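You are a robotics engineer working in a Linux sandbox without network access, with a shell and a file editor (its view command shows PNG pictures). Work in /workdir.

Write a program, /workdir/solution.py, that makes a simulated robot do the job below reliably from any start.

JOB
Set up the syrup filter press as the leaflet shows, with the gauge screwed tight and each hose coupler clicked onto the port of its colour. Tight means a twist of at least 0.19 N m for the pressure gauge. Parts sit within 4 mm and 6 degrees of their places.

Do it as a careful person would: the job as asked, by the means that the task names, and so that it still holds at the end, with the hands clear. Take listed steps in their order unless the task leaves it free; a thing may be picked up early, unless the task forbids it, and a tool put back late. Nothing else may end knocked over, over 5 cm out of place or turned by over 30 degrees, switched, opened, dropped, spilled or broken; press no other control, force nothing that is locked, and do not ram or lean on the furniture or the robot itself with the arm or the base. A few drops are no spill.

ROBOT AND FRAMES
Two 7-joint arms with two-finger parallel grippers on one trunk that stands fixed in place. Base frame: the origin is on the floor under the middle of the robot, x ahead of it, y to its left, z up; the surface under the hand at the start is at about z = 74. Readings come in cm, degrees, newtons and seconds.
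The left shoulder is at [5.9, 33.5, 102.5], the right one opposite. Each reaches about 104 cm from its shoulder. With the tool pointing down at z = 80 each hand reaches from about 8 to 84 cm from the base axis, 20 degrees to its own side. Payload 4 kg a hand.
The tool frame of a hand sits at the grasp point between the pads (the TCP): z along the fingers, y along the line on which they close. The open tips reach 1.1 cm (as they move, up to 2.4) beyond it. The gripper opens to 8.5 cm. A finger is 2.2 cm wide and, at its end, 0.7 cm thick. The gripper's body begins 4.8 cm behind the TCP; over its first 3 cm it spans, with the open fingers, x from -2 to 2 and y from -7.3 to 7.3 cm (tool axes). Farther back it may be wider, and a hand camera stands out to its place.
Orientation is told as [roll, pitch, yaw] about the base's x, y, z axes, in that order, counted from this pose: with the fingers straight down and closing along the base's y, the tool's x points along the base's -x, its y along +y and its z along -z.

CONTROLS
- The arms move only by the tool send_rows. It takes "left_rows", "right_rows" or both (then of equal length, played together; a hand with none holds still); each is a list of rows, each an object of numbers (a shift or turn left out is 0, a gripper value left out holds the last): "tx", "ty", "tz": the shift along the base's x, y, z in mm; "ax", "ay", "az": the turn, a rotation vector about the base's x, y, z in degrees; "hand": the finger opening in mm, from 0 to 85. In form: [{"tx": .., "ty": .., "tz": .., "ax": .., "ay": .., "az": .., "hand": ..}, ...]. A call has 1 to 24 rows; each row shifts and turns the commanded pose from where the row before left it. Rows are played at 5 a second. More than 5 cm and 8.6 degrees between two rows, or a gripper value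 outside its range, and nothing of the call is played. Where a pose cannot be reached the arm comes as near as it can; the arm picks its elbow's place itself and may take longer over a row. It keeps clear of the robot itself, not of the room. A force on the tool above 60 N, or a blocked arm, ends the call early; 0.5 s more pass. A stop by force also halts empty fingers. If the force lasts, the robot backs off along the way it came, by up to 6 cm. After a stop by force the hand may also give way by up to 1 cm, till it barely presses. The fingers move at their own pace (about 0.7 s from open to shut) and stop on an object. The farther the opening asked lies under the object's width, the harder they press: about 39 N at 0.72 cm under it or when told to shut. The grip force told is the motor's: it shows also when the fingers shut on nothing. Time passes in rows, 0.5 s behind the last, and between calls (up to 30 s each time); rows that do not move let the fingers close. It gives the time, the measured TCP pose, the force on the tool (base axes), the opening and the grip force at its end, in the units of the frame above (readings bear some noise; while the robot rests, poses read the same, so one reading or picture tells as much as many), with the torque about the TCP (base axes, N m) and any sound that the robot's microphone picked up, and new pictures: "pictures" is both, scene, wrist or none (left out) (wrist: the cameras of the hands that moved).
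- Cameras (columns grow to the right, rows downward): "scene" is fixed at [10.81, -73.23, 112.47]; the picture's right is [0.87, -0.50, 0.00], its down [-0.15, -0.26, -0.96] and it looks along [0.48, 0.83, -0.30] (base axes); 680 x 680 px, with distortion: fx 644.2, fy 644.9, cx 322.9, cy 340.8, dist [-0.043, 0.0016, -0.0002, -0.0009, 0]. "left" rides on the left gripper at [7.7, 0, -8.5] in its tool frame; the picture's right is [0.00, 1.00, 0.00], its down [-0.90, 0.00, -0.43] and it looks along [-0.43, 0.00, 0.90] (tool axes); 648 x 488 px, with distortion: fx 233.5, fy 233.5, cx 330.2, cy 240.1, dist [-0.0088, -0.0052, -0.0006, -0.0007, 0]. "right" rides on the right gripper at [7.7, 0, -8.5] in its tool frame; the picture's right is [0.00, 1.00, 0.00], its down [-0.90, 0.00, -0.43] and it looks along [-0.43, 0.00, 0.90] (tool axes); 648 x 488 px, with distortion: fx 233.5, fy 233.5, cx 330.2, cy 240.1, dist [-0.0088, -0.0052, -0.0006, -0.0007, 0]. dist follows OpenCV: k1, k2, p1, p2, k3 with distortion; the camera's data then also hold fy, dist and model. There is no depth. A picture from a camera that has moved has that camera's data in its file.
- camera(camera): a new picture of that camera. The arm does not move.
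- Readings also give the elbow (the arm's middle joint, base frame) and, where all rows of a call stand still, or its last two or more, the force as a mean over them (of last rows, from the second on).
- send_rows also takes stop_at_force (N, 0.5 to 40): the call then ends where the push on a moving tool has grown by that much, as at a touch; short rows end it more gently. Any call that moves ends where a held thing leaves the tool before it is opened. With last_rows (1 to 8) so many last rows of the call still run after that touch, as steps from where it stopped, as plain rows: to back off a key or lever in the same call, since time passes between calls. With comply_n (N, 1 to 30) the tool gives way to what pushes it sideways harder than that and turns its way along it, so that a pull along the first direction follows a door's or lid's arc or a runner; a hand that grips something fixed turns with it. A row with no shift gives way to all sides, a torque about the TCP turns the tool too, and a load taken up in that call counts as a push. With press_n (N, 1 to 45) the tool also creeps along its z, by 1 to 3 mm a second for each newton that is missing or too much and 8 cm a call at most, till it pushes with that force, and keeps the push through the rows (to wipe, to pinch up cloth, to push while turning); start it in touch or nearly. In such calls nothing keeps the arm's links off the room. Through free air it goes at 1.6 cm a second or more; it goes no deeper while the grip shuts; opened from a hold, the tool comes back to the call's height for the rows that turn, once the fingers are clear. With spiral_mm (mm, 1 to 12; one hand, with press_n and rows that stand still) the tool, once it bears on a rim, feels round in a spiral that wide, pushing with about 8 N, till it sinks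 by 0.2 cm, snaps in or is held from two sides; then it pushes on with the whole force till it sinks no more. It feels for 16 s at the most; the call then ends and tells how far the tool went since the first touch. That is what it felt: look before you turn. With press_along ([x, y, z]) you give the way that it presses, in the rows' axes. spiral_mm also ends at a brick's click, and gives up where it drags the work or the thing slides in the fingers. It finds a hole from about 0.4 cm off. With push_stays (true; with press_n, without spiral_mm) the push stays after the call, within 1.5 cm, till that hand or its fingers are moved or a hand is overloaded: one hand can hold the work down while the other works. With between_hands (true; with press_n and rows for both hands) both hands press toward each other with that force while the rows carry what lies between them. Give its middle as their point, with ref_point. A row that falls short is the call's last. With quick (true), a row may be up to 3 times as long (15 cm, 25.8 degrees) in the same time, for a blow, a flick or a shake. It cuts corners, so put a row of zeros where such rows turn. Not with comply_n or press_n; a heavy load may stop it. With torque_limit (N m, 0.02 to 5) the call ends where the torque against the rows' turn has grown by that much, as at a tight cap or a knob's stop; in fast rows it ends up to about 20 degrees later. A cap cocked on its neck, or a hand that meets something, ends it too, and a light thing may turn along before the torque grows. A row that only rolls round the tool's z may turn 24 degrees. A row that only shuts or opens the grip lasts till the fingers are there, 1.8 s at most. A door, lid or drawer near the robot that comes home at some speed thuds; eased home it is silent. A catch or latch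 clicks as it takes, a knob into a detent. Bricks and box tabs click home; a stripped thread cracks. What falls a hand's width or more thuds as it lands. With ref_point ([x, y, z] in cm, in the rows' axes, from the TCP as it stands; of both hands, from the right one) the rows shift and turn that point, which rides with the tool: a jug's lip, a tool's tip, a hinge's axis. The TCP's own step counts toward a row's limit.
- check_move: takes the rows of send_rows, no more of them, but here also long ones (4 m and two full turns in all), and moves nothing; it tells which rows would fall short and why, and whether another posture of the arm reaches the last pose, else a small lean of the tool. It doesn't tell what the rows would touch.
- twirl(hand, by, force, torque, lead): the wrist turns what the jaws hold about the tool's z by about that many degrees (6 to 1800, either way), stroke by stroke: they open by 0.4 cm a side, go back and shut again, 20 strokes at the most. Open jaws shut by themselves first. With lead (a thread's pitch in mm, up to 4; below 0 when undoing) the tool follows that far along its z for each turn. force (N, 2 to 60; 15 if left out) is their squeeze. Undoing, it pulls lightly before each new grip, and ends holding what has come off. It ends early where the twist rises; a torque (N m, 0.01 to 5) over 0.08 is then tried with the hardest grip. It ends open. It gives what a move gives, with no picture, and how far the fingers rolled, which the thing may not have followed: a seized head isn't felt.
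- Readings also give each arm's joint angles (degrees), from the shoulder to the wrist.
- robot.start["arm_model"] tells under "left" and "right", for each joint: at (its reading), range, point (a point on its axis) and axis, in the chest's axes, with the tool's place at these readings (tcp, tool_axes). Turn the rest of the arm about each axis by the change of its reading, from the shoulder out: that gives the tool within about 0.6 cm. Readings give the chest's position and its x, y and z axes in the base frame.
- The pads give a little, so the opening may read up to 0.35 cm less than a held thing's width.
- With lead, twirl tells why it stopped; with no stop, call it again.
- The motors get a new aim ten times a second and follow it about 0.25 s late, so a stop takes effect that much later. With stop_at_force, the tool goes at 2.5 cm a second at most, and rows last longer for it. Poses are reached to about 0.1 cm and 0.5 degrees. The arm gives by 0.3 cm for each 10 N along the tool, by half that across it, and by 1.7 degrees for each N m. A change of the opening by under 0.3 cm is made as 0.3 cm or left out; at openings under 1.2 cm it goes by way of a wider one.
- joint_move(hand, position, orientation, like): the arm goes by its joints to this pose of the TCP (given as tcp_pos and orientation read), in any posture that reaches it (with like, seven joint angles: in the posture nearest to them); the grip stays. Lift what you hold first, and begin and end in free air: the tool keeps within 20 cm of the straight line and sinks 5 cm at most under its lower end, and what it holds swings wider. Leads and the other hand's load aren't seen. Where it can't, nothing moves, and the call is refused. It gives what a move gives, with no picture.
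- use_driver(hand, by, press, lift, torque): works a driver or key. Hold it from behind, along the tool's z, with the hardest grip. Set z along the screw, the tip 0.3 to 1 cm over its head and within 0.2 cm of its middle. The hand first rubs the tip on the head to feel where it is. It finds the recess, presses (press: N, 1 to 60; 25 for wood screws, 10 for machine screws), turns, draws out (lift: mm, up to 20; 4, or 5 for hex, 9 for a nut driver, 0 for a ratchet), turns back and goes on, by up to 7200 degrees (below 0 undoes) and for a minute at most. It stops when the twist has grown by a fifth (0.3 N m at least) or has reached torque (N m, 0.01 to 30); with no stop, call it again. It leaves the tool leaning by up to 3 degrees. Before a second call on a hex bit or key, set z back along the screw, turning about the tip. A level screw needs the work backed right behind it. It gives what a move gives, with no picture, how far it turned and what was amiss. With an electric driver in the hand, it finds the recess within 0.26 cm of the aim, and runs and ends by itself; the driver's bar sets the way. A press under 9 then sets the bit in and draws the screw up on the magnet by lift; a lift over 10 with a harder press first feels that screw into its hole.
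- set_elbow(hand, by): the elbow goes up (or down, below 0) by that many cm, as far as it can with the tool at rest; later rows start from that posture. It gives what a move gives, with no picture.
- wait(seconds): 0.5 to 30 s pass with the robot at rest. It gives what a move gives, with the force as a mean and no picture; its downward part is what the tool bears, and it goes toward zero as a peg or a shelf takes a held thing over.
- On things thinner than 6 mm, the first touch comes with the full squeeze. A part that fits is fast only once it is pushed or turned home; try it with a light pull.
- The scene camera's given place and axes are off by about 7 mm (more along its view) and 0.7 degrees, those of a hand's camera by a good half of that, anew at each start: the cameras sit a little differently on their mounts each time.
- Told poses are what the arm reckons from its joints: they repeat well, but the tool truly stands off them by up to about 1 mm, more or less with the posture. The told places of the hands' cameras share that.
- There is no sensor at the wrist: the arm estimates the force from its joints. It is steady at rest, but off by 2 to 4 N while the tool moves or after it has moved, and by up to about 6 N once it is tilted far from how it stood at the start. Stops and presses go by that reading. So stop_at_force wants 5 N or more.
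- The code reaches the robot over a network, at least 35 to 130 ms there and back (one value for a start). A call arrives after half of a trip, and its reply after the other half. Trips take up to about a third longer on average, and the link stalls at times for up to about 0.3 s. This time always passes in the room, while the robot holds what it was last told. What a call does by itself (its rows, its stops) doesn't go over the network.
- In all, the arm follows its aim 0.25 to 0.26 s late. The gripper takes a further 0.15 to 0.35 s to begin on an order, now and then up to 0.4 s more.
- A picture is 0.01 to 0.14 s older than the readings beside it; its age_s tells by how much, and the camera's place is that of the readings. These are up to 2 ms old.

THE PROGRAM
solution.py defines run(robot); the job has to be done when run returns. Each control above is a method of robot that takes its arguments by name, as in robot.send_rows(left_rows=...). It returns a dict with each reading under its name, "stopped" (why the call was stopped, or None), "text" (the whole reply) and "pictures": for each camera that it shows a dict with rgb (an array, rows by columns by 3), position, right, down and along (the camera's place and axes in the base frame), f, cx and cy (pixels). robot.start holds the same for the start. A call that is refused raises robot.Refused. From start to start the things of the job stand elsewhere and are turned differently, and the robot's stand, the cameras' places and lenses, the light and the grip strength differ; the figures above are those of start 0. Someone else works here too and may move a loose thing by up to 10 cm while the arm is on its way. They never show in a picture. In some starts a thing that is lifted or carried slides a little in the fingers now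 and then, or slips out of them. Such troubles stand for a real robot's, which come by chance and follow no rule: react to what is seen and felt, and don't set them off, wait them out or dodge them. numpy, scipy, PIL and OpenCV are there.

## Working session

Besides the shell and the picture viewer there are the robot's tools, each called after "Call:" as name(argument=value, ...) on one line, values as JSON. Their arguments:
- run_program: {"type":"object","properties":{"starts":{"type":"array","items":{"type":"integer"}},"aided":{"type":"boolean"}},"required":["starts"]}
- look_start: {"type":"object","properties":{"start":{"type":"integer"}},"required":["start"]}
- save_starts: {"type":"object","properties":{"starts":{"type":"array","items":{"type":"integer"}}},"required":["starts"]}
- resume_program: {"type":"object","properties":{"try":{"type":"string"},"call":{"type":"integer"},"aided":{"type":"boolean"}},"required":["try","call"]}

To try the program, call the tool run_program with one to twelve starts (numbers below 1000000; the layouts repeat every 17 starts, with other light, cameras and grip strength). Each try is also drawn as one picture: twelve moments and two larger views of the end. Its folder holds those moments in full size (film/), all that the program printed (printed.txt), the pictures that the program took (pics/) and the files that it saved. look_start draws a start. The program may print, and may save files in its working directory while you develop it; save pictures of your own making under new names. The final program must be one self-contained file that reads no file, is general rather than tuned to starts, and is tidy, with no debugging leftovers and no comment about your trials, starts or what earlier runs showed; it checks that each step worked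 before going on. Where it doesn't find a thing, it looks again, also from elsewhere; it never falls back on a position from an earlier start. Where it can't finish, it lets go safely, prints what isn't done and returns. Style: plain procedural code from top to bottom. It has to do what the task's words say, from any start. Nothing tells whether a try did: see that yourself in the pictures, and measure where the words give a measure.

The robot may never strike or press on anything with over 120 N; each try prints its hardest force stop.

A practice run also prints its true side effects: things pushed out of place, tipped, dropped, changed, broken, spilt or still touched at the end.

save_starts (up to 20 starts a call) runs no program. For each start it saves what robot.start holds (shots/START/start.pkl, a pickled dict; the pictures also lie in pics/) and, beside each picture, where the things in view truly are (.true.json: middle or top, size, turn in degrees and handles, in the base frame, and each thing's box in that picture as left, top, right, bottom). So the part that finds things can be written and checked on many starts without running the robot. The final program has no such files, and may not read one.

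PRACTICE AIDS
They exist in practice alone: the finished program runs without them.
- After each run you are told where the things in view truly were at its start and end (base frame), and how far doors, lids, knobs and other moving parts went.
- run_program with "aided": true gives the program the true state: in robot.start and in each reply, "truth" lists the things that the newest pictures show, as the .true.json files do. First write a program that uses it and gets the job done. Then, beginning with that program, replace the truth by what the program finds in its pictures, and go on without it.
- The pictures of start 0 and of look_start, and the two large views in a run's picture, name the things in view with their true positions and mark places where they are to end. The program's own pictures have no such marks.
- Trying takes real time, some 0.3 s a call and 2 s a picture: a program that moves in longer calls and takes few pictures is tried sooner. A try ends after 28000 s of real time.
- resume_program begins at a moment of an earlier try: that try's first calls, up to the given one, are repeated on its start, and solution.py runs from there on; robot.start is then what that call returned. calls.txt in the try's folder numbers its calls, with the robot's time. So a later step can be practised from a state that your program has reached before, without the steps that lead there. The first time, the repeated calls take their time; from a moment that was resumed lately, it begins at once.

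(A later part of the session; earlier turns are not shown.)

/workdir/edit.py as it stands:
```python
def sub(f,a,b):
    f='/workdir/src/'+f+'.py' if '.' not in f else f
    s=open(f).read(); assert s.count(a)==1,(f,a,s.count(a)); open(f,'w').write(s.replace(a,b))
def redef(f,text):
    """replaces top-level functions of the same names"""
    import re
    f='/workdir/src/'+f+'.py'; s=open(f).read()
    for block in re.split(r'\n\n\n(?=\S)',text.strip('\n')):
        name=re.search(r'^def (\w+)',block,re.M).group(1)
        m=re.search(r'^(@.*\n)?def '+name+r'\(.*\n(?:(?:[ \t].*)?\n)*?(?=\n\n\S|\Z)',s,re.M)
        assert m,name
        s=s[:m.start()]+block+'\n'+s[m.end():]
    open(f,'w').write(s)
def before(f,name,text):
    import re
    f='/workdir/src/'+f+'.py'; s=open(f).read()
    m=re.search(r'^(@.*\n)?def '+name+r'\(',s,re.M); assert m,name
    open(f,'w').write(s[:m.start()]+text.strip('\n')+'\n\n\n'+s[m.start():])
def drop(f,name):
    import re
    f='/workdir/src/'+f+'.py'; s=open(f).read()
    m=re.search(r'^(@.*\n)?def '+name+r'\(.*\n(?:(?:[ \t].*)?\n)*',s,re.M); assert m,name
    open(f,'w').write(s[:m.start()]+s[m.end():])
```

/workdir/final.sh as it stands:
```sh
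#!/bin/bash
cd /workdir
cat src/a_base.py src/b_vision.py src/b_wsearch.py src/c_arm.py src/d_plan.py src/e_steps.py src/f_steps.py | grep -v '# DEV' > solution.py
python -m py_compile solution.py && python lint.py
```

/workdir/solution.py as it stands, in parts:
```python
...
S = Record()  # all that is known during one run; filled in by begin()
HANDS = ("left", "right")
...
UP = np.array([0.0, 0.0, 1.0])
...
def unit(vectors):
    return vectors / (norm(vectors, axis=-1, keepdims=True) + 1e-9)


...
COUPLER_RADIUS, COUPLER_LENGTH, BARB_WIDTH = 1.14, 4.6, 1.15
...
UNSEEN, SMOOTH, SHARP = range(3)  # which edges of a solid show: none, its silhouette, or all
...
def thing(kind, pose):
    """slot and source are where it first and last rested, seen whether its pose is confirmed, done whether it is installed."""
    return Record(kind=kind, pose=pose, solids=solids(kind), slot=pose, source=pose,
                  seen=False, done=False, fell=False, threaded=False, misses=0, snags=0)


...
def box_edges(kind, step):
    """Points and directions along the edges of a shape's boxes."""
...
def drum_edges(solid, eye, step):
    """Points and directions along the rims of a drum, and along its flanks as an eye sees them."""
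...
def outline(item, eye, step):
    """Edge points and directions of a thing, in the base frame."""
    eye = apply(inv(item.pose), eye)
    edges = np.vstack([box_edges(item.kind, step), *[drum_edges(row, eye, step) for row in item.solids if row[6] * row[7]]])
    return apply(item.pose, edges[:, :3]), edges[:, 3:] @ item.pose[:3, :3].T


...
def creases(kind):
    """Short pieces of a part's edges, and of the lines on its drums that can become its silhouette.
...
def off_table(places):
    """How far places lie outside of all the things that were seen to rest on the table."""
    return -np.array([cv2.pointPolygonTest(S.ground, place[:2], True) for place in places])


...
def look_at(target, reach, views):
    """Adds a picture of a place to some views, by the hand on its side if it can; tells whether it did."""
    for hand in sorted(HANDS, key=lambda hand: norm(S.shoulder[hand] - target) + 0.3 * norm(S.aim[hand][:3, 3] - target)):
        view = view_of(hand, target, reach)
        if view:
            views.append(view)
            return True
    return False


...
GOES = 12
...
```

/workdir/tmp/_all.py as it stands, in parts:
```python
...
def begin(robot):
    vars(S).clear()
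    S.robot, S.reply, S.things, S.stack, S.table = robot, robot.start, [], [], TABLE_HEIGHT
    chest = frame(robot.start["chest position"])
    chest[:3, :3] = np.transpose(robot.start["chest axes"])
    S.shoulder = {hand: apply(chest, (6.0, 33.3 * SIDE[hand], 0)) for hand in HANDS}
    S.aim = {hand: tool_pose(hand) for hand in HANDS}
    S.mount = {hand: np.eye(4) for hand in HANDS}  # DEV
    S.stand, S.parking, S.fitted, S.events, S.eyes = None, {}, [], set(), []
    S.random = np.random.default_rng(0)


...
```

```bash
cd /workdir && cat src/f_steps.py
```

```text
# ---------------------------------------------------------------- close looks

def is_seen(part, views):
    """Whether close views show a part as its pose says."""
    if part.kind in COUPLERS:
        return (edge_share(part, views)[0] > 0.25 and colour_share(part, views)[0] > 0.6
                and spill(part, views)[0] < (0.15 if part.pose[2, 3] < S.table + 5 else 1))
    return edge_share(part, views)[0] > (0.38 if part.kind in THICK else 0.47 if lean(part.pose) < 10 else 0.25)


def track(part, view):
    """Fits a resting part to a close view; tells whether it is about where it was expected.

    A view from low down tells little about how far off the part is, so that stays as it was known.
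    """
    pivot = part.pose[:3, 3]
    poses = [turned(part.pose, yaw * UP, pivot) for yaw in span(12 if part.kind in COUPLERS else 3, 3)]
    best_pose(part, [view], poses, level_shifts(0.7, 0.1), 1.0, evidence if part.kind == "gauge" else likeness)
    refine([part], [view], (0.3, 0.3, 0, 0, 0, 3), (3, 2, 1.5))
    part.seen = is_seen(part, [view])
    report('track', [part], [view])  # DEV
    ray = unit(pivot - view.told[:3, 3])
    ahead = unit(ray * (1, 1, 0))
    part.pose = shifted(part.pose, ahead * (ahead @ (pivot - part.pose[:3, 3])) * ramp(-ray[2], 0.8, 0.35))
    return part.seen


def is_still_there(part, view):
    """Tracks a part that is about to be gripped; one that a wall hides from the view is taken to lie as last seen."""
    in_place, last_seen = all_in_place([view]), part.pose
    if track(part, view):
        return in_place
    part.pose, core = last_seen, apply(last_seen, patches(part.kind).middle)
    return in_place and part.fell and hidden(gather(others(part)), camera_pose(view)[:3, 3], core[None])[0]


def track_stand(view):
    """Fits the stand to a view, and takes along what is on it; tells whether it is known where it is."""
    all_in_place([view])
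    before, (_, *riders) = S.stand.pose, with_riders(S.stand)
    refine([S.stand], [view], (0.15, 0.15, 0, 0, 0, 0.7), (5, 3, 2, 1.5))
    for part in riders:
        part.pose = S.stand.pose @ inv(before) @ part.pose
    report('stand', [S.stand], [view])  # DEV
    return S.stand.seen


def track_held(hand, part, view):
    """Finds how a part sits between the pads: as it was taken, unless it has clearly slid down or even swung."""
    def fit(swings, shifts):
        poses = [turned(taken, angle * pads[:3, 1], pads[:3, 3]) for angle in swings]
        best_pose(part, [view], poses, shifts @ pads[:3, :3].T, 1.0, evidence)
        refine([part], [view], (0.1, 0.1, 0.1, 0.7, 1.5, 0.7), (4, 3, 2), pads)
        return Record(pose=part.pose, score=max(evidence(part, [view])[0], 0), share=edge_share(part, [view])[0])

    taken, pads = part.pose, tool_pose(hand) @ frame((0, 0, 1.2))
    when_lifted = part.source @ inv(taken) @ pads
    downs = unit(np.array([when_lifted[2, :3], pads[2, :3]]) * (-1, 0, -1))
    best, slid = fit([0], NO_SHIFT), fit([0], np.vstack([downs * length for length in np.arange(0.3, 1.7, 0.1)]))
    if slid.score > 1.1 * best.score + 6:
        best = slid
    if best.share < (0.5 if part.kind in THICK else 0.28):
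        swung = fit(span(36, 4), level_shifts(3, 0.15)[:, [0, 2, 1]])
        print('NOTE swung?', best.score, best.share, swung.score, swung.share)  # DEV
        if swung.score > 1.3 * best.score + 6 and swung.share > best.share + 0.12:
            best = swung
    part.pose = best.pose
    print('held moved', *[pads[:3, :3].T @ v for v in difference(taken, part.pose)])  # DEV
    report('held', [part], [view])  # DEV


# ---------------------------------------------------------------- taking and bringing

PRESS_GIVE = 0.05  # how far a press leaves the commanded pose under the tool at least, for each newton
MOST_SLIDE = 1.6  # how much lower than thought a part may hang in the fingers


def is_loaded(hand):
    return opening_of(hand) > 0.6 and S.reply[hand + "_grip_force"] > 8


def holding(hand):
    return is_loaded(hand) and not S.events & {SLIPPED, BUMPED}


def height_over(hand, tool):
    return tool_pose(hand)[2, 3] - tool[2, 3]


def carry(hand, part, tools, step=0.6, **options):
    """Moves a part as long as it is held; tells whether it got to the last pose."""
    if not holding(hand):
        return False
    held = inv(tool_pose(hand)) @ part.pose
    arrived = move(hand, tools, step, **options)
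    part.pose = tool_pose(hand) @ held
    return arrived and holding(hand)


def rise_to(hand, pose):
    """Takes the open hand up in two goes, since a press leaves the commanded pose uncertain."""
    for _ in range(2):
        move(hand, [pose], 0.6)
        S.aim[hand] = tool_pose(hand)


def let_go(hand, rise=0.0):
    if is_loaded(hand):
        set_fingers(hand, min(opening_of(hand) + OPEN_BY - 0.2, 8.5))
    if rise:
        rise_to(hand, shifted(S.aim[hand], rise * UP))
    move(hand, [backed(S.aim[hand], APPROACH)], 1.0)


def grasp(part, goals, grips=None):
    """Closes a hand on a part by a grip that suits one of the goals; returns the hand, or None."""
    part.seen = False
    for plan in islice(plans(part, goals, grips=grips), 6):
        hand, grip = plan.hand, plan.grip
        print('PLAN', part.kind, describe(plan))  # DEV
        park(OTHER[hand], part.pose[:3, 3])
        if BUMPED in S.events or reach_for(hand, backed(part.pose @ plan.tool, APPROACH), grip.opening):
            break
    else:
        return None
    if BUMPED in S.events or not is_still_there(part, look(hand)):
        return None
    tool, part.source, part.seen = part.pose @ plan.tool, part.pose, False
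    move(hand, [backed(tool, APPROACH - 1), tool], 0.5, stop_at_force=10)
    if norm(difference(tool, tool_pose(hand))[0]) < 0.3:
        set_fingers(hand, 0)
        for width, held in grip.holds:
            if abs(opening_of(hand) - width) < 0.45:
                part.pose = tool @ inv(plan.tool @ inv(grip.tool) @ held)
                return hand
    part.snags += 1
    if S.reply[hand + "_grip_force"] > 1.5:
        set_fingers(hand, max(grip.opening, opening_of(hand) + 0.5))
    move(hand, [backed(tool, APPROACH)], 1.0)
    return None


def pick_up(part, goals, grips=None):
    """Grasps and lifts a part, by feel if it has fallen and may be caught; returns the hand, or None."""
    hand = grasp(part, goals, grips)
    if hand:
        carry(hand, part, [shifted(S.aim[hand], LIFT * UP)], 1.0, **{"stop_at_force": 15} if part.fell else {})
    return hand if hand and holding(hand) else None


def bring_over(hand, part, make_goals):
    """Carries a part over a goal and lines it up by sight; returns the tool's way in, or None."""
    for attempt in range(5):
        for tools in deliveries(hand, part, make_goals(part)):
            shift, turn = difference(tool_pose(hand), tools[0])
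            if attempt and norm(shift) < 0.8 and norm(turn) < 4:
                return tools
            if travel(hand, tools[0], load=part) or not holding(hand):
                break
        else:
            break
        if not holding(hand):
            break
        view = look(hand)
        track_held(hand, part, view)
        if not track_stand(view):
            break
    return None


def insert(hand, part, make_goals, enter):
    """Brings a held part to a goal and sets it in by a given means, in up to three goes."""
    for _ in range(3):
        tools = bring_over(hand, part, make_goals) if holding(hand) else None
        if tools is None:
            break
        if enter(hand, part, tools):
            return holding(hand)
        carry(hand, part, [shifted(S.aim[hand], -height_over(hand, tools[0]) * UP)])
    return False


def touch_down(hand, part, tools):
    """Lowers a part till it rests; tells whether it does so at about the goal's height."""
    resting = tools[-1] @ inv(tool_pose(hand)) @ part.pose
    carry(hand, part, [tools[0], shifted(tools[-1], -MOST_SLIDE * UP)], 0.25, stop_at_force=6)
    if height_over(hand, tools[-1]) > MOST_SLIDE:
        return False
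    part.pose = resting
    return True


def set_down(hand, part, goals):
    """Lays a held part down at one of some goals; tells whether that worked."""
    if not insert(hand, part, lambda _: goals, touch_down):
        return False
    let_go(hand)
    return True


def empty_hand(hand, part):
    """Puts a part that is still held back, else on a free spot, else on whatever lies below."""
    on_table = [pose for spot in free_spots(part, 3) for pose in resting_poses(part.kind, spot)]
    for poses in ([part.source], on_table):
        S.events.clear()
        if not is_loaded(hand) or set_down(hand, part, [rest_goal(part, pose) for pose in poses]):
            return
    move(hand, [shifted(S.aim[hand], (S.table - S.aim[hand][2, 3]) * UP)], 0.5, stop_at_force=6)
    let_go(hand)


def push_down(hand, force, poses=(), **options):
    """Presses down with a force, standing still or going through some poses, and eases off again."""
    rows = rows_through(S.aim[hand], poses) or 8 * [{}]
    if call("send_rows", **{hand + "_rows": rows}, press_n=force, press_along=[0, 0, -1], **options)["stopped"]:
        S.aim[hand] = tool_pose(hand)
    else:
        aim = [S.aim[hand], *poses][-1]
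        reached = shifted(aim, height_over(hand, aim) * UP)
        S.aim[hand] = shifted(reached, -PRESS_GIVE * force * UP)
        move(hand, [reached])


def lay_over(part):
    """Moves a part to where it can be gripped well, unless it lies so; tells whether it had to."""
    enough, direct = DIRECT + 2 * (part.kind in THICK), cheapest(part, goals_for(part), 20)
    if direct < enough:
        return False
    goals = layovers(part, enough - 0.2)
    grips = [*grips_on(part.kind), *(rim_grips(part.kind) if part.kind in THICK else ())]
    if not any(plans(part, goals, grips=grips)):
        grips += pinches(part)
    plan = next(plans(part, goals, grips=grips), None)
    if plan is None or plan.goal.cost > direct + 1.5:
        return False
    hand = pick_up(part, goals, grips)
    if hand:
        set_down(hand, part, goals)
    return True


# ---------------------------------------------------------------- plates

def plate_offsets(plate):
    """How far the next plate is from its place: along the rails, across or up, and in degrees."""
    x, y, z = apply(in_stand(plate), (0, 0, TALL[plate.kind] / 2)) - (0, 0, PLATE_SEAT + TALL[plate.kind] / 2)
    yaw = wrap(2 * heading(in_stand(plate)[:3, 0])) / 2
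    return abs(x - stack_place(len(S.stack))), np.hypot(y, z), np.hypot(yaw, lean(plate.pose))


def is_hanging(plate):
    along, across, angle = plate_offsets(plate)
    return along < TAIL_FACE - HEAD_FACE and across < 1 and angle < 12


def is_home(plate):
    along, across, angle = plate_offsets(plate)
    return np.hypot(along, across) < 0.3 and angle < 4


def track_hanging(plate, view):
    """Fits a plate that has been let go on the rails."""
    ears = frame((0, 0, EAR_LOW))
    settled = shifted(plate.pose, (S.stand.pose[2, 3] + RAIL_TOP - (plate.pose @ ears)[2, 3]) * UP)
    upright = frame((settled @ ears)[:3, 3], heading(settled[:3, 0])) @ inv(ears)
    best_pose(plate, [view], [settled, upright], level_shifts(0.4, 0.1), 1.0)
    refine([plate], [view], (0.3, 0.3, 0.1, 2, 2, 2), (3, 2, 1.5), plate.pose @ ears)
    plate.seen = is_seen(plate, [view])


def lower_plate(hand, plate, tools):
    """Lowers a plate till its ears are just over the rails, then takes it along them."""
    if carry(hand, plate, [tools[0], shifted(tools[1], MOST_SLIDE * UP)], stop_at_force=8):
        carry(hand, plate, tools[1:2], 0.3, stop_at_force=8)
    early = height_over(hand, tools[1])
    if early > MOST_SLIDE:
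        return False
    if S.reply["stopped"]:
        slid = (early + 0.35) * UP
        plate.pose, tools = shifted(plate.pose, -slid), shifted(tools, slid)
    carry(hand, plate, tools[1:], 0.3, stop_at_force=8)
    return True


def slide_home(hand, plate):
    """Takes a plate that hangs on the rails along them to the stack."""
    way = goals_for(plate)[0].way[1:] @ frame(yaw=0 if in_stand(plate)[0, 0] > 0 else 180)
    carry(hand, plate, [shifted(S.aim[hand], 0.25 * UP), *way[1:] @ inv(plate.pose) @ tool_pose(hand)],
          0.3, stop_at_force=8)


def hang_plate(plate):
    """One go at hanging a plate against the stack, and a look at how it hangs."""
    plate.done = is_home(plate)
    if plate.done:
        return
    home = goals_for(plate)[:1]
    if is_hanging(plate) and cheapest(plate, home, 20) < 20:
        hand = grasp(plate, home)
        if not hand:
            return
        slide_home(hand, plate)
    else:
        hand = None if lay_over(plate) else pick_up(plate, goals_for(plate))
        if not (hand and insert(hand, plate, goals_for, lower_plate)):
            return
    let_go(hand)
    view = look(hand)
    track_stand(view)
    track_hanging(plate, view)
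    report('placed', [plate], [view])  # DEV
    plate.done = plate.seen and is_home(plate)


# ---------------------------------------------------------------- couplers

def click_on(hand, coupler, tools):
    """Sets a coupler over its port; tells whether it sits on the port, clicked or not."""
    if carry(hand, coupler, [tools[0], shifted(tools[-1], -0.9 * UP)], 0.2, stop_at_force=6) or not holding(hand):
        return False
    held = inv(tool_pose(hand)) @ coupler.pose
    if height_over(hand, tools[-1]) > 0.75:
        push_down(hand, 15, spiral_mm=5)
    coupler.pose = tool_pose(hand) @ held
    return CLICKED in S.events or -0.55 < height_over(hand, tools[-1]) < 0.75


def grip_barb(hand, coupler):
    """Shifts the grip from a standing coupler's body to its barb, where the fingers bear on its collar."""
    collar = gather([Record(pose=port_pose(coupler.kind, PORT_SEAT + 0.15), solids=coupler.solids[:2])])
    tools = np.array([shifted(S.aim[hand], rise * UP) for rise in np.arange(1.0, 6, 0.1)])
    clear = room_for(collar, tools, skin(finger_solids(BARB_WIDTH), 0.3)) > 0.1
    set_fingers(hand, 2 * COUPLER_RADIUS + OPEN_BY)
    rise_to(hand, tools[clear.argmax()])
    set_fingers(hand, 0)
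    return abs(opening_of(hand) - BARB_WIDTH) < 0.6


def press_home(hand, coupler):
    """Presses a coupler that sits on its port harder and harder; tells whether it has clicked."""
    seated = S.aim[hand][2, 3]
    for force in (20, 28):
        if CLICKED not in S.events and S.aim[hand][2, 3] > seated - 0.3:
            push_down(hand, force)
    if CLICKED not in S.events and grip_barb(hand, coupler):
        for force in (36, 45, 45):
            if CLICKED not in S.events:
                push_down(hand, force)
    return CLICKED in S.events


def fit_coupler(coupler):
    """One go at clicking a coupler onto its port."""
    hand = None if lay_over(coupler) else pick_up(coupler, goals_for(coupler))
    if hand and insert(hand, coupler, goals_for, click_on):
        coupler.done = press_home(hand, coupler)
        coupler.pose = seat_of(coupler)
        let_go(hand, 1.5)


# ---------------------------------------------------------------- gauge

THREAD_PITCH, TIGHT = 0.15, 0.19


def pipe_turn(tool, angle):
    """A tool pose, turned about the pipe and lowered or raised as the thread leads."""
    return shifted(turned(tool, angle * UP, on_stand(PORT_X, 0, 0)[:3, 3]), THREAD_PITCH * angle / 360 * UP)


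def stroke_angles(hand, gauge, tool):
    """The angles, in tightening order, through which the hand is free to turn about the pipe."""
    ends = []
    for side in (1, -1):
        angles = side * np.arange(6, 85, 6)
        tools = np.array([pipe_turn(tool, angle) for angle in angles])
        free = (strain(hand, tools) < 0.9) & (clearance(hand, tools, GAUGE_WIDTH + OPEN_BY, surroundings(gauge)) > 0.3)
        ends.append(side * max(30, 6 * np.cumprod(free).sum()))
    return np.linspace(*ends, int(np.ceil((ends[0] - ends[1]) / 7.5)) + 1)


def start_thread(hand, gauge, tools):
    """Sets the gauge on the pipe, turns it under a light push, and tells by a pull whether it has caught."""
    angles = stroke_angles(hand, gauge, tools[-1])
    carry(hand, gauge, [pipe_turn(tools[0], angle) for angle in np.linspace(0, angles[0], 12)])
    seated = pipe_turn(tools[-1], angles[0])
    missed = carry(hand, gauge, [shifted(seated, -0.4 * UP)], 0.15, stop_at_force=6)
    held = inv(tool_pose(hand)) @ gauge.pose
    if missed or not holding(hand) or height_over(hand, seated) > 0.8 + MOST_SLIDE:
        return False
    if gauge.misses:
        push_down(hand, 9, spiral_mm=5)
    push_down(hand, 6, [pipe_turn(S.aim[hand], angle - angles[0]) for angle in angles[1:]])
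    gauge.pose, turned_in = tool_pose(hand) @ held, S.aim[hand]
    if carry(hand, gauge, [shifted(turned_in, 0.8 * UP)], 0.08, stop_at_force=7):
        gauge.misses += 1
        return False
    carry(hand, gauge, [turned_in])
    gauge.stroke = [pipe_turn(shifted(turned_in, -0.15 * UP), angle - angles[-1]) for angle in angles]
    return True


def release_twist(hand):
    """Opens the fingers and tells the twist that they bore."""
    twist = S.reply[hand + "_wrist_torque"][2]
    set_fingers(hand, GAUGE_WIDTH + 1.0)
    return twist - S.reply[hand + "_wrist_torque"][2]


def screw_in(hand, stroke):
    """Turns the gauge stroke by stroke till it has twice in a row borne well over the twist that is asked."""
    borne = [0, release_twist(hand)]
    for _ in range(int(2500 / (7.5 * len(stroke))) + 6):
        here = np.argmin([norm(difference(S.aim[hand], tool)[1]) for tool in stroke])
        move(hand, stroke[here::-1])
        take_up_drift(hand)
        set_fingers(hand, 0)
        if abs(opening_of(hand) - GAUGE_WIDTH) > 0.45:
            return False
        if borne[-1] > 1.5 * TIGHT or not move(hand, stroke[1:], torque_limit=0.6):
            move(hand, [pipe_turn(S.aim[hand], -angle) for angle in range(1, 11)])
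        borne.append(release_twist(hand))
        print('twist', round(borne[-1], 2))  # DEV
        if borne[-2] > 1.5 * TIGHT and borne[-1] > 2 * TIGHT:
            return True
    return False


def fit_gauge(gauge):
    """One go at screwing the gauge onto its pipe, or at going on with that."""
    if gauge.threaded and norm(difference(gauge.pose, seat_of(gauge))[0]) < 0.8:
        hand = grasp(gauge, goals_for(gauge))
        if hand:
            gauge.stroke = [pipe_turn(S.aim[hand], angle) for angle in stroke_angles(hand, gauge, S.aim[hand])]
    else:
        hand = None if lay_over(gauge) else pick_up(gauge, goals_for(gauge))
        gauge.threaded = bool(hand) and insert(hand, gauge, goals_for, start_thread)
    if hand and gauge.threaded:
        gauge.done = screw_in(hand, gauge.stroke)
        gauge.pose = seat_of(gauge)
        let_go(hand)


# ---------------------------------------------------------------- the job

GOES = 12


def note_installed(part):
    if part.kind in THICK:
        for earlier, pushed in zip(S.stack, pushed_stack(along_rails(part) - THICK[part.kind] / 2)):
            earlier.pose = pushed.pose
    (S.stack if part.kind in THICK else S.fitted).append(part)


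def install(kind):
    """Has goes at one step of the leaflet till it is seen, heard or felt to have worked; tells whether it has."""
    step = hang_plate if kind in THICK else fit_coupler if kind in COUPLERS else fit_gauge
    part = min([t for t in others(*S.stack) if t.kind == kind], key=lambda t: norm(in_stand(t)[:3, 3]),
               default=thing(kind, S.stand.pose))
    for go in range(GOES):
        if not (part.seen and S.stand.seen or find(part)):
            return False
        if go: print('AGAIN', kind)  # DEV
        S.events.clear()
        step(part)
        part.fell |= SLIPPED in S.events
        for hand in filter(is_loaded, HANDS):
            empty_hand(hand, part)
        if part.done:
            note_installed(part)
            return True
    return False


def run(robot):
    begin(robot)
    to_do = [*STACK, *FITTINGS]
    if survey():
        while to_do and install(to_do[0]):
            del to_do[0]
        for hand in HANDS:
            park(hand)
    print("Not done: " + ", ".join(to_do) if to_do else "The press is set up.")
```

```bash
cd /workdir && grep -n -B3 -A4 "def force_on" src/*.py; grep -n "COUPLER_LENGTH\|force_on" src/*.py *.py | grep -v solution.py; sed -n 675,705p solution.py; sed -n 730,740p solution.py; sed -n 998,1010p solution.py; grep -n "S.mount\|camera_pose" src/c_arm.py src/d_plan.py
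```

```text
src/c_arm.py-225-    return S.reply[hand + "_grip_width"]
src/c_arm.py-226-
src/c_arm.py-227-
src/c_arm.py:228:def force_on(hand):
src/c_arm.py-229-    return np.array(S.reply[hand + "_ft_force"])
src/c_arm.py-230-
src/c_arm.py-231-
src/c_arm.py-232-def rows_through(start, poses, step=4.5, turn_step=8.0):
src/a_base.py:105:COUPLER_RADIUS, COUPLER_LENGTH, BARB_WIDTH = 1.14, 4.6, 1.15
src/c_arm.py:228:def force_on(hand):
    bends there, and whether it shows from the front too.
    """
    lines = box_edges(kind, 1.2)
    normals = outward(gather([thing(kind, np.eye(4))]), lines[:, :3]) if len(lines) else []
    rows = [np.r_[line[:3], 1.1 * line[3:], normal, 1, True] for line, normal in zip(lines, normals)]
    for solid, angle in product(solids(kind)[solids(kind)[:, 6] > 0], range(0, 360, 20)):
        (out, around, _), middle, half = frame(yaw=angle)[:3, :3].T, solid[:3], solid[3:6]
        for end in (-1, 1):
            rows += [np.r_[middle + half * (out + end * UP), 0.35 * half * around, unit(out + end * UP), 1, solid[7] == SHARP],
                     np.r_[middle + half * (out + end * UP / 2), half * UP, out, 0.176, False]]
    return np.array(rows)


@lru_cache(None)
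def patches(kind):
    """A part's surface as small patches by colour, and its edges; normals are as long as a patch is large."""
    whole, corners = gather([thing(kind, np.eye(4))]), skin(solids(kind), 30)
    low, high = corners.min(0) - 1, corners.max(0) + 1
    cloud = np.random.default_rng(0).uniform(low, high, (200000, 3))
    shell = cloud[abs(distance(whole, cloud) - 0.02) < 0.02]
    points = shell[:200]
    normals = outward(whole, points) * np.prod(high - low) * len(shell) / len(cloud) / 0.04 / len(points)
    lower, upper, border = (("brass", "steel", 1.3) if kind == "gauge" else
                            (COLOUR[kind], "brass", 2.42 if kind in COUPLERS else np.inf))
    rim = skin(solids(kind), 30 if kind in THICK else 1.5)
    colours = np.where(points[:, 2] < border, lower, upper)
    return Record(faces={str(colour): (points[colours == colour], normals[colours == colour]) for colour in set(colours)},
                  edges=np.split(creases(kind), [3, 6, 9, 10], axis=1),
                  middle=points.mean(0), hull=np.vstack([(points - 0.5 * unit(normals))[:15], rim[ConvexHull(rim).vertices]]))


def sighted(view, poses, points):
    """The pixels of a part's points at each of its poses, and which of them no known thing hides."""
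    matrices = (projection(view) @ poses).astype(np.float32)
    rays = matrices[:, :, :3] @ points.T.astype(np.float32) + matrices[:, :, 3:]
    depth = np.maximum(rays[:, 2], 1)
    column, row = rays[:, 0] / depth, rays[:, 1] / depth
    pixel = tuple((line + 0.5).clip(0, size - 1).astype(np.int32) for line, size in zip((row, column), view.depth.shape))
    return column + 1j * row, pixel, depth < view.depth[pixel] + 0.3


def pose_scores(kind, poses, views, blur):
    return row_counts(ways).sum(1) + 0.05 * abs(np.diff(ways[..., 0])).sum(1)


def hazard_of(ways):
    """Sums up, over each way, how far a load would fall and how likely it would bounce off the table."""
    places = np.linspace(ways[:, :-1, :3], ways[:, 1:, :3], 5)[1::2]
    height, outside = np.maximum(places[..., 2] - S.table, 3), off_table(places.reshape(-1, 3)).reshape(places.shape[:3])
    return ((height / 400 + np.exp(4 * np.minimum(outside - 3, 0) / height)) * row_counts(ways)).sum((0, 2))


def is_smooth(hand, tools):
    """Whether no joint jumps on a path, and the wrist stays bent enough not to flip over."""
    joints = posture(hand, tools).joints
```

```bash
cd /workdir && cat src/c_arm.py
```

```text
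# ---------------------------------------------------------------- reach and clearance

UPPER_ARM, FOREARM, WRIST_TO_TCP = 42.1, 31.5, 31.0


def tool_pose(hand, reply=None):
    reply = reply or S.reply
    roll, pitch, yaw = reply[hand + "_orientation"]
    return frame(reply[hand + "_tcp_pos"], yaw, pitch, roll) @ FINGERS_DOWN


def posture(hand, tools):
    """Joint angles, elbow and wrist for tool poses, with the elbow up."""
    along = tools[..., :3, 2]
    wrist = tools[..., :3, 3] - WRIST_TO_TCP * along
    line = wrist - S.shoulder[hand]
    stretch = norm(line, axis=-1)
    out = unit(line * [1, 1, 0])
    inner = (UPPER_ARM ** 2 + stretch ** 2 - FOREARM ** 2) / (2 * UPPER_ARM * stretch)
    slope = np.arccos(line[..., 2] / stretch) - np.arccos(np.clip(inner, -1, 1))
    upper = np.sin(slope)[..., None] * out + np.cos(slope)[..., None] * UP
    elbow = S.shoulder[hand] + UPPER_ARM * upper
    fore, hinge = unit(wrist - elbow), np.cross(UP, out)
    knuckle = unit(np.cross(fore, along))

    def angle(first, second, axis):
        return np.arctan2((np.cross(first, second) * axis).sum(-1), (first * second).sum(-1))

    joints = [-SIDE[hand] * np.arctan2(out[..., 1], out[..., 0]), slope, 0 * slope,
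              angle(upper, fore, hinge), SIDE[hand] * angle(hinge, knuckle, fore),
              angle(fore, along, knuckle), SIDE[hand] * angle(knuckle, -tools[..., :3, 1], along)]
    return Record(joints=np.degrees(np.stack(joints, -1)), elbow=elbow, wrist=wrist, stretch=stretch)


def strain(hand, tools):
    """0 where the arm is at ease in a pose, 1 at the most that it is asked to do."""
    arm = posture(hand, tools)
    q = np.moveaxis(arm.joints, -1, 0)
    limits = [(arm.stretch, 66, 72.2), (arm.stretch, 36, 28), (abs(q[0]), 75, 110),
              (abs(q[4]), 90, 135), (q[5], 35, 16), (q[5], 100, 111), (abs(q[6]), 125, 155),
              (norm((arm.wrist - S.shoulder[hand])[..., :2], axis=-1), 24, 17), (arm.wrist[..., 0], 20, 10)]
    return np.maximum(np.max([(value - easy) / (most - easy) for value, easy, most in limits], 0), 0)


def skin(shape, step):
    """Points all over the surface of some solids."""
    points = []
    for solid in shape:
        lines = [np.linspace(-1, 1, int(np.ceil(2 * half / step)) + 1) for half in solid[3:6]]
        grid = np.array(list(product(*lines)))
        grid = grid[abs(grid).max(1) == 1]
        if solid[6]:
            grid[:, :2] = unit(grid[:, :2]) * abs(grid[:, :2]).max(1, keepdims=True)
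        points.append(solid[:3] + grid * solid[3:6])
    return np.vstack(points)


@lru_cache(None)
def hand_points(opening):
    """Points of the hand in the tool frame, and the room that each one needs."""
    groups = [(skin(finger_solids(opening), 1.1), 0.1), (skin(link_solids(opening), 1.9), 0.25),
              (skin(palm_solids(), 2.0), 0.7),
              (np.outer([-23, -25, -27], UP), 5.2), (np.outer([-29, -31], UP), 7.0)]
    return (np.vstack([points for points, _ in groups]),
            np.concatenate([np.full(len(points), room) for points, room in groups]))


def surroundings(*left_out, added=()):
    table = Record(pose=frame((60, 0, S.table)), solids=np.array([box(70, 150, (-20, 0))]))
    return gather([*others(*left_out), *added, table])


def room_for(world, poses, points, room=0.0):
    """The least spare room of some points that ride along, at each pose."""
    placed = points @ poses[:, :3, :3].transpose(0, 2, 1) + poses[:, None, :3, 3]
    gaps = distance(world, placed.reshape(-1, 3), np.max(room) + 3.0)
    return (gaps.reshape(len(poses), -1) - room).min(1)


def clearance(hand, tools, opening, world):
    """The spare room of the hand and forearm at each tool pose."""
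    tools = np.asarray(tools)
    points, room = hand_points(round(opening, 1))
    spare = [room_for(world, tools, points[part], room[part]) for part in (room < 1, room >= 1)]
    arm = posture(hand, tools)
    forearm = np.linspace(arm.wrist, arm.elbow, 8)
    spare.append(distance(world, forearm.reshape(-1, 3), 11.0).reshape(8, -1).min(0) - 8)
    return np.min(spare, 0)


def gap_to_other_arm(hand, tools):
    arm, other = posture(hand, tools), tool_pose(OTHER[hand])
    joints = [other[:3, 3], backed(other, WRIST_TO_TCP)[:3, 3], np.array(S.reply[OTHER[hand] + "_elbow"]),
              S.shoulder[OTHER[hand]]]
    theirs = np.vstack([np.linspace(a, b, 8) for a, b in zip(joints, joints[1:])])
    mine = np.concatenate([np.linspace(tools[:, :3, 3], arm.wrist, 6), np.linspace(arm.wrist, arm.elbow, 5)])
    return norm(mine[:, :, None] - theirs, axis=-1).min((0, 2))


# ---------------------------------------------------------------- ways through free air

SWERVES = -13, -10, -6, 0, 6, 10, 13, 22  # how far a way may bend back toward the robot


def to_numbers(pose):
    """A pose as its place, the tilt of its z from the vertical, and a turn about that z."""
    tilt = unit(np.cross(UP, pose[:3, 2])) * lean(pose)
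    level = turned(pose, -tilt, pose[:3, 3])
    return np.r_[pose[:3, 3], tilt[:2], heading(level[:3, 0])]


def to_poses(numbers):
    tilt = Rotation.from_rotvec(np.c_[numbers[:, 3:5], np.zeros(len(numbers))], degrees=True)
    poses = np.tile(np.eye(4), (len(numbers), 1, 1))
    poses[:, :3, :3] = (tilt * Rotation.from_rotvec(np.outer(numbers[:, 5], UP), degrees=True)).as_matrix()
    poses[:, :3, 3] = numbers[:, :3]
    return poses


def row_counts(corners):
    legs = np.diff(corners, axis=-2)
    return np.maximum(norm(legs[..., :3], axis=-1) / 2.2, norm(legs[..., 3:], axis=-1) / 7)


def detours(start, goal, rider):
    """The corners of ways that go up, back, forth or upright between two tool poses.

    The rider is a frame fixed to the tool whose tilt and turn change evenly on the way.
    """
    first, last = to_numbers(start @ rider), to_numbers(goal @ rider)
    turn, top, ways = wrap(last[5] - first[5]), max(first[2], last[2]), {}
    heights = [0, top, top + 3] + [S.table + h for h in (22, 28, 34, 40) if S.table + h > top + 4]
    for whole, height, back_one, back_two, upright, midway in product(
            (turn, turn - np.copysign(360, turn)), heights, SWERVES, SWERVES, (0, 1), (0, 0.5)):
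        corners = first + np.outer((0, 0, midway, 1, 1), np.r_[last[:5] - first[:5], whole])
        corners[1:4, 2] = np.maximum(corners[1:4, 2], height)
        corners[1:4, 0] -= (0 if midway else back_one, back_one, back_two)
        corners[1:4, 3:5] *= 1 - upright
        ways[corners.round().tobytes()] = corners
    return np.array(list(ways.values()))


def paths(start, goal, riders, measure):
    """Yields rows of tool poses from start to goal: plain detours by some measure, then ones with scattered corners."""
    for scatter, rider in product((0, 2), riders):
        ways = detours(start, goal, rider)
        nudges = S.random.normal(size=(len(ways), 2, 6)) * S.random.uniform(0, scatter, (len(ways), 1, 1))
        ways[:, 1:4] += nudges[:, [0, 0, 1]] * (3, 6, 2, 15, 15, 18)
        for corners in ways[np.argsort(measure(ways))]:
            legs = [np.linspace(a, b, int(np.ceil(count)) + 1)[1:]
                    for a, b, count in zip(corners, corners[1:], row_counts(corners))]
            yield to_poses(np.vstack([corners[:1], *legs])) @ inv(rider)


def off_table(places):
    """How far places lie outside of all the things that were seen to rest on the table."""
    return -np.array([cv2.pointPolygonTest(S.ground, place[:2], True) for place in places])


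def length_of(ways):
    return row_counts(ways).sum(1) + 0.05 * abs(np.diff(ways[..., 0])).sum(1)


def hazard_of(ways):
    """Sums up, over each way, how far a load would fall and how likely it would bounce off the table."""
    places = np.linspace(ways[:, :-1, :3], ways[:, 1:, :3], 5)[1::2]
    height, outside = np.maximum(places[..., 2] - S.table, 3), off_table(places.reshape(-1, 3)).reshape(places.shape[:3])
    return ((height / 400 + np.exp(4 * np.minimum(outside - 3, 0) / height)) * row_counts(ways)).sum((0, 2))


def is_smooth(hand, tools):
    """Whether no joint jumps on a path, and the wrist stays bent enough not to flip over."""
    joints = posture(hand, tools).joints
    bend = joints[:, 5]
    return abs(np.diff(joints, axis=0)).max(initial=0) <= 30 and bend.min() >= min(28, bend[0], bend[-1]) - 3


def routes(hand, start, goal, opening, load=None):
    """Yields tool paths within reach that keep the hand and its load clear of all things.

    The shortest come first, but with a load those that keep it low and well over the table.
    """
    world, riders, ends = surroundings(load), [FINGERS_DOWN], np.array([start, goal])
    cargo = np.zeros((1, 3))
    if load is not None:
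        held = inv(start) @ load.pose
        cargo = apply(held, skin(load.solids, 1.2))
        if lean(load.pose) < 25 and lean(goal @ held) < 25:
            riders.insert(0, shifted(held, -held[:3, 3]))
    tests = [lambda tools: room_for(world, tools, cargo, 1.3), lambda tools: clearance(hand, tools, opening, world),
             lambda tools: gap_to_other_arm(hand, tools) - 17]
    room_at_ends, most = [test(ends) - 0.15 for test in tests], max(1.1, strain(hand, ends).max() + 0.05)

    def is_clear(tools):
        away = norm(tools[:, None, :3, 3] - ends[:, :3, 3], axis=2)
        return all((test(tools) >= np.minimum((room + 0.15 * away).min(1), 1.5)).all()
                   for test, room in zip(tests, room_at_ends))

    for tools in paths(start, goal, riders, length_of if load is None else hazard_of):
        if strain(hand, tools).max() <= most and is_smooth(hand, tools) and is_clear(tools[::4]) and is_clear(tools):
            yield tools


# ---------------------------------------------------------------- moving

CLICKED, SLIPPED, BUMPED = "snap", "left the tool", "bumped"
HIGH = 39.0  # a height over the table that is clear of all things


def call(name, **arguments):
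    """Gives the robot an order, and notes what was heard or felt meanwhile; a refusal counts as a stop."""
    try:
        S.reply = getattr(S.robot, name)(**arguments)
    except S.robot.Refused as refusal:
        print('NOTE refused', refusal)  # DEV
        S.reply = {**S.reply, "heard": None, "stopped": str(refusal)}
    told = f"{S.reply.get('heard')} {S.reply['stopped']}"
    S.events.update(event for event in (CLICKED, SLIPPED) if event in told)
    return S.reply


def opening_of(hand):
    return S.reply[hand + "_grip_width"]


def force_on(hand):
    return np.array(S.reply[hand + "_ft_force"])


def rows_through(start, poses, step=4.5, turn_step=8.0):
    rows = []
    for pose in poses:
        shift, turn = difference(start, pose)
        count = int(np.ceil(max(norm(shift) / step, norm(turn) / turn_step, 1)))
        values = np.r_[shift * 10, turn] / count
        rows += [dict(zip(("tx", "ty", "tz", "ax", "ay", "az"), values.tolist())) for _ in range(count)]
        start = pose
    return rows


def move(hand, poses, step=4.5, **options):
    """Takes the tool through some poses; tells whether it got to the last one."""
    rows = rows_through(S.aim[hand], poses, step) + [{}]
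    for part in np.array_split(rows, int(np.ceil(len(rows) / 24))):
        if call("send_rows", **{hand + "_rows": list(part)}, **options)["stopped"]:
            break
    shift, turn = difference(poses[-1], tool_pose(hand))
    if S.reply["stopped"] or norm(shift) > 0.6 or norm(turn) > 3:
        S.aim[hand] = tool_pose(hand)
        return norm(shift) < 0.15 and norm(turn) < 1
    S.aim[hand] = poses[-1]
    return True


def take_up_drift(hand):
    """Draws the pose that is held to be commanded toward the measured one; for use in free air."""
    shift, turn = difference(S.aim[hand], tool_pose(hand))
    S.aim[hand] = shifted(turned(S.aim[hand], 0.5 * turn, S.aim[hand][:3, 3]), 0.7 * shift)


def set_fingers(hand, opening):
    call("send_rows", **{hand + "_rows": [{"hand": 10.0 * opening}, {}, {}]})


def falls_short(hand, tools):
    waypoints = tools[np.unique(np.linspace(0, len(tools) - 1, 24).round().astype(int))]
    answer = S.robot.check_move(**{hand + "_rows": rows_through(S.aim[hand], waypoints, 400, 180)})
    return "would fall short" in answer["text"]


def rise_high(hand):
    move(hand, [shifted(S.aim[hand], (-2, 0, max(0, S.table + HIGH - S.aim[hand][2, 3])))])


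def swing_to(hand, goal):
    """Goes by the joints into the elbow-up posture; for use high over the table."""
    angles = Rotation.from_matrix((goal @ FINGERS_DOWN)[:3, :3]).as_euler("xyz", degrees=True)
    call("joint_move", hand=hand, position=goal[:3, 3].tolist(), orientation=angles.tolist(),
         like=posture(hand, goal).joints.tolist())
    S.aim[hand] = tool_pose(hand)


def is_twisted(hand, by):
    joints = S.reply[hand + "_joint angles"]
    return abs(joints[2]) > by or joints[5] < 0


def untwist(hand):
    """Takes an arm that has strayed far from the elbow-up posture back into it."""
    if is_twisted(hand, 40):
        rise_high(hand)
        swing_to(hand, S.aim[hand])


def follow(hand, tools):
    """Goes along a path in legs, since the elbow sinks as the arm's joints roll and has to be raised again."""
    roll = np.cumsum(abs(np.diff(posture(hand, tools).joints, axis=0)) @ (0.3, 0, 0, 0, 1, 0, 0.4))
    for leg in np.split(tools, np.flatnonzero(np.diff(roll // 40)) + 1):
        if not move(hand, leg):
            return False
        if posture(hand, leg[-1]).elbow[2] - S.reply[hand + "_elbow"][2] > 0.8:
            call("set_elbow", hand=hand, by=30)
    return True


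def travel(hand, goal, opening=None, load=None):
    """Goes to a tool pose through free air, and backs off from a touch; tells whether it got there."""
    if load is None:
        untwist(hand)
    start, narrow = tool_pose(hand), min(opening_of(hand), opening or 8.5)
    held = None if load is None else inv(start) @ load.pose
    for tools in islice(routes(hand, start, goal, narrow, load), 4):
        if falls_short(hand, tools):
            continue
        if narrow < opening_of(hand) - 0.1:
            set_fingers(hand, narrow)
        arrived = follow(hand, tools)
        if arrived and opening and opening > narrow + 0.1:
            set_fingers(hand, opening)
        if S.reply["stopped"] and SLIPPED not in S.reply["stopped"]:
            S.events.add(BUMPED)
            here = norm((tools - S.aim[hand]) * (10, 10, 10, 1), axis=(1, 2)).argmin()
            move(hand, tools[here::-1][:4], 1.0)
        take_up_drift(hand)
        if load is not None:
            load.pose = tool_pose(hand) @ held
        return arrived
    return False


def reach_for(hand, goal, opening):
    """Travels with the empty hand, and once more if the arm has got twisted on its way."""
    return travel(hand, goal, opening) and (not is_twisted(hand, 85) or travel(hand, goal, opening))


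def look(hand):
    return make_view(hand, {**S.reply, "pictures": S.robot.camera(camera=hand)["pictures"]})
```

```bash
cd /workdir && cp -r src tmp/src_032 && ./py - <<'E'
from edit import *
sub('a_base','COUPLER_RADIUS, COUPLER_LENGTH, BARB_WIDTH = 1.14, 4.6, 1.15','COUPLER_RADIUS, BARB_WIDTH = 1.14, 1.15')
drop('c_arm','force_on')
sub('a_base','''    """slot and source are where it first and last rested, seen whether its pose is confirmed, done whether it is installed."""
''','''    """A thing in the room.

    slot and source are where it first and last rested; seen tells whether its pose is
    confirmed, done whether it is installed.
    """
''')
sub('b_vision','''    edges = np.vstack([box_edges(item.kind, step), *[drum_edges(row, eye, step) for row in item.solids if row[6] * row[7]]])
''','''    drums = [drum_edges(row, eye, step) for row in item.solids if row[6] * row[7]]
    edges = np.vstack([box_edges(item.kind, step), *drums])
''')
sub('b_wsearch','''            rows += [np.r_[middle + half * (out + end * UP), 0.35 * half * around, unit(out + end * UP), 1, solid[7] == SHARP],
''','''            corner = out + end * UP
            rows += [np.r_[middle + half * corner, 0.35 * half * around, unit(corner), 1, solid[7] == SHARP],
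''')
sub('b_wsearch','''    return Record(faces={str(colour): (points[colours == colour], normals[colours == colour]) for colour in set(colours)},
                  edges=np.split(creases(kind), [3, 6, 9, 10], axis=1),
                  middle=points.mean(0), hull=np.vstack([(points - 0.5 * unit(normals))[:15], rim[ConvexHull(rim).vertices]]))
''','''    faces = {str(colour): (points[colours == colour], normals[colours == colour]) for colour in set(colours)}
    return Record(faces=faces, edges=np.split(creases(kind), [3, 6, 9, 10], axis=1), middle=points.mean(0),
                  hull=np.vstack([(points - 0.5 * unit(normals))[:15], rim[ConvexHull(rim).vertices]]))
''')
sub('b_wsearch','''    pixel = tuple((line + 0.5).clip(0, size - 1).astype(np.int32) for line, size in zip((row, column), view.depth.shape))
''','''    pixel = tuple((at + 0.5).clip(0, size - 1).astype(np.int32) for at, size in zip((row, column), view.depth.shape))
''')
sub('c_arm','''    height, outside = np.maximum(places[..., 2] - S.table, 3), off_table(places.reshape(-1, 3)).reshape(places.shape[:3])
''','''    height = np.maximum(places[..., 2] - S.table, 3)
    outside = off_table(places.reshape(-1, 3)).reshape(height.shape)
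''')
sub('e_steps','''    for hand in sorted(HANDS, key=lambda hand: norm(S.shoulder[hand] - target) + 0.3 * norm(S.aim[hand][:3, 3] - target)):
''','''    far = {hand: norm(S.shoulder[hand] - target) + 0.3 * norm(S.aim[hand][:3, 3] - target) for hand in HANDS}
    for hand in sorted(HANDS, key=far.get):
''')
sub('e_steps','''    S.mount = {hand: np.eye(4) for hand in HANDS}  # DEV
''','')
sub('f_steps','for go in range(GOES):','for _ in range(GOES):')
sub('f_steps',"if go: print('AGAIN', kind)","if _: print('AGAIN', kind)")
E
./final.sh; grep -n "DEV\|TRUTH\|truth\|open(\|report(" solution.py; md5sum solution.py
```

```text
unused globals ['run']
attrs never read []
S read never set set() S set never read set()
dups []
2210 lines; prints:
   2209 print("Not done: " + ", ".join(to_do) if to_do else "The press is set up.")
28d0dd79416297f0fdad0f9f376b468d  solution.py
```

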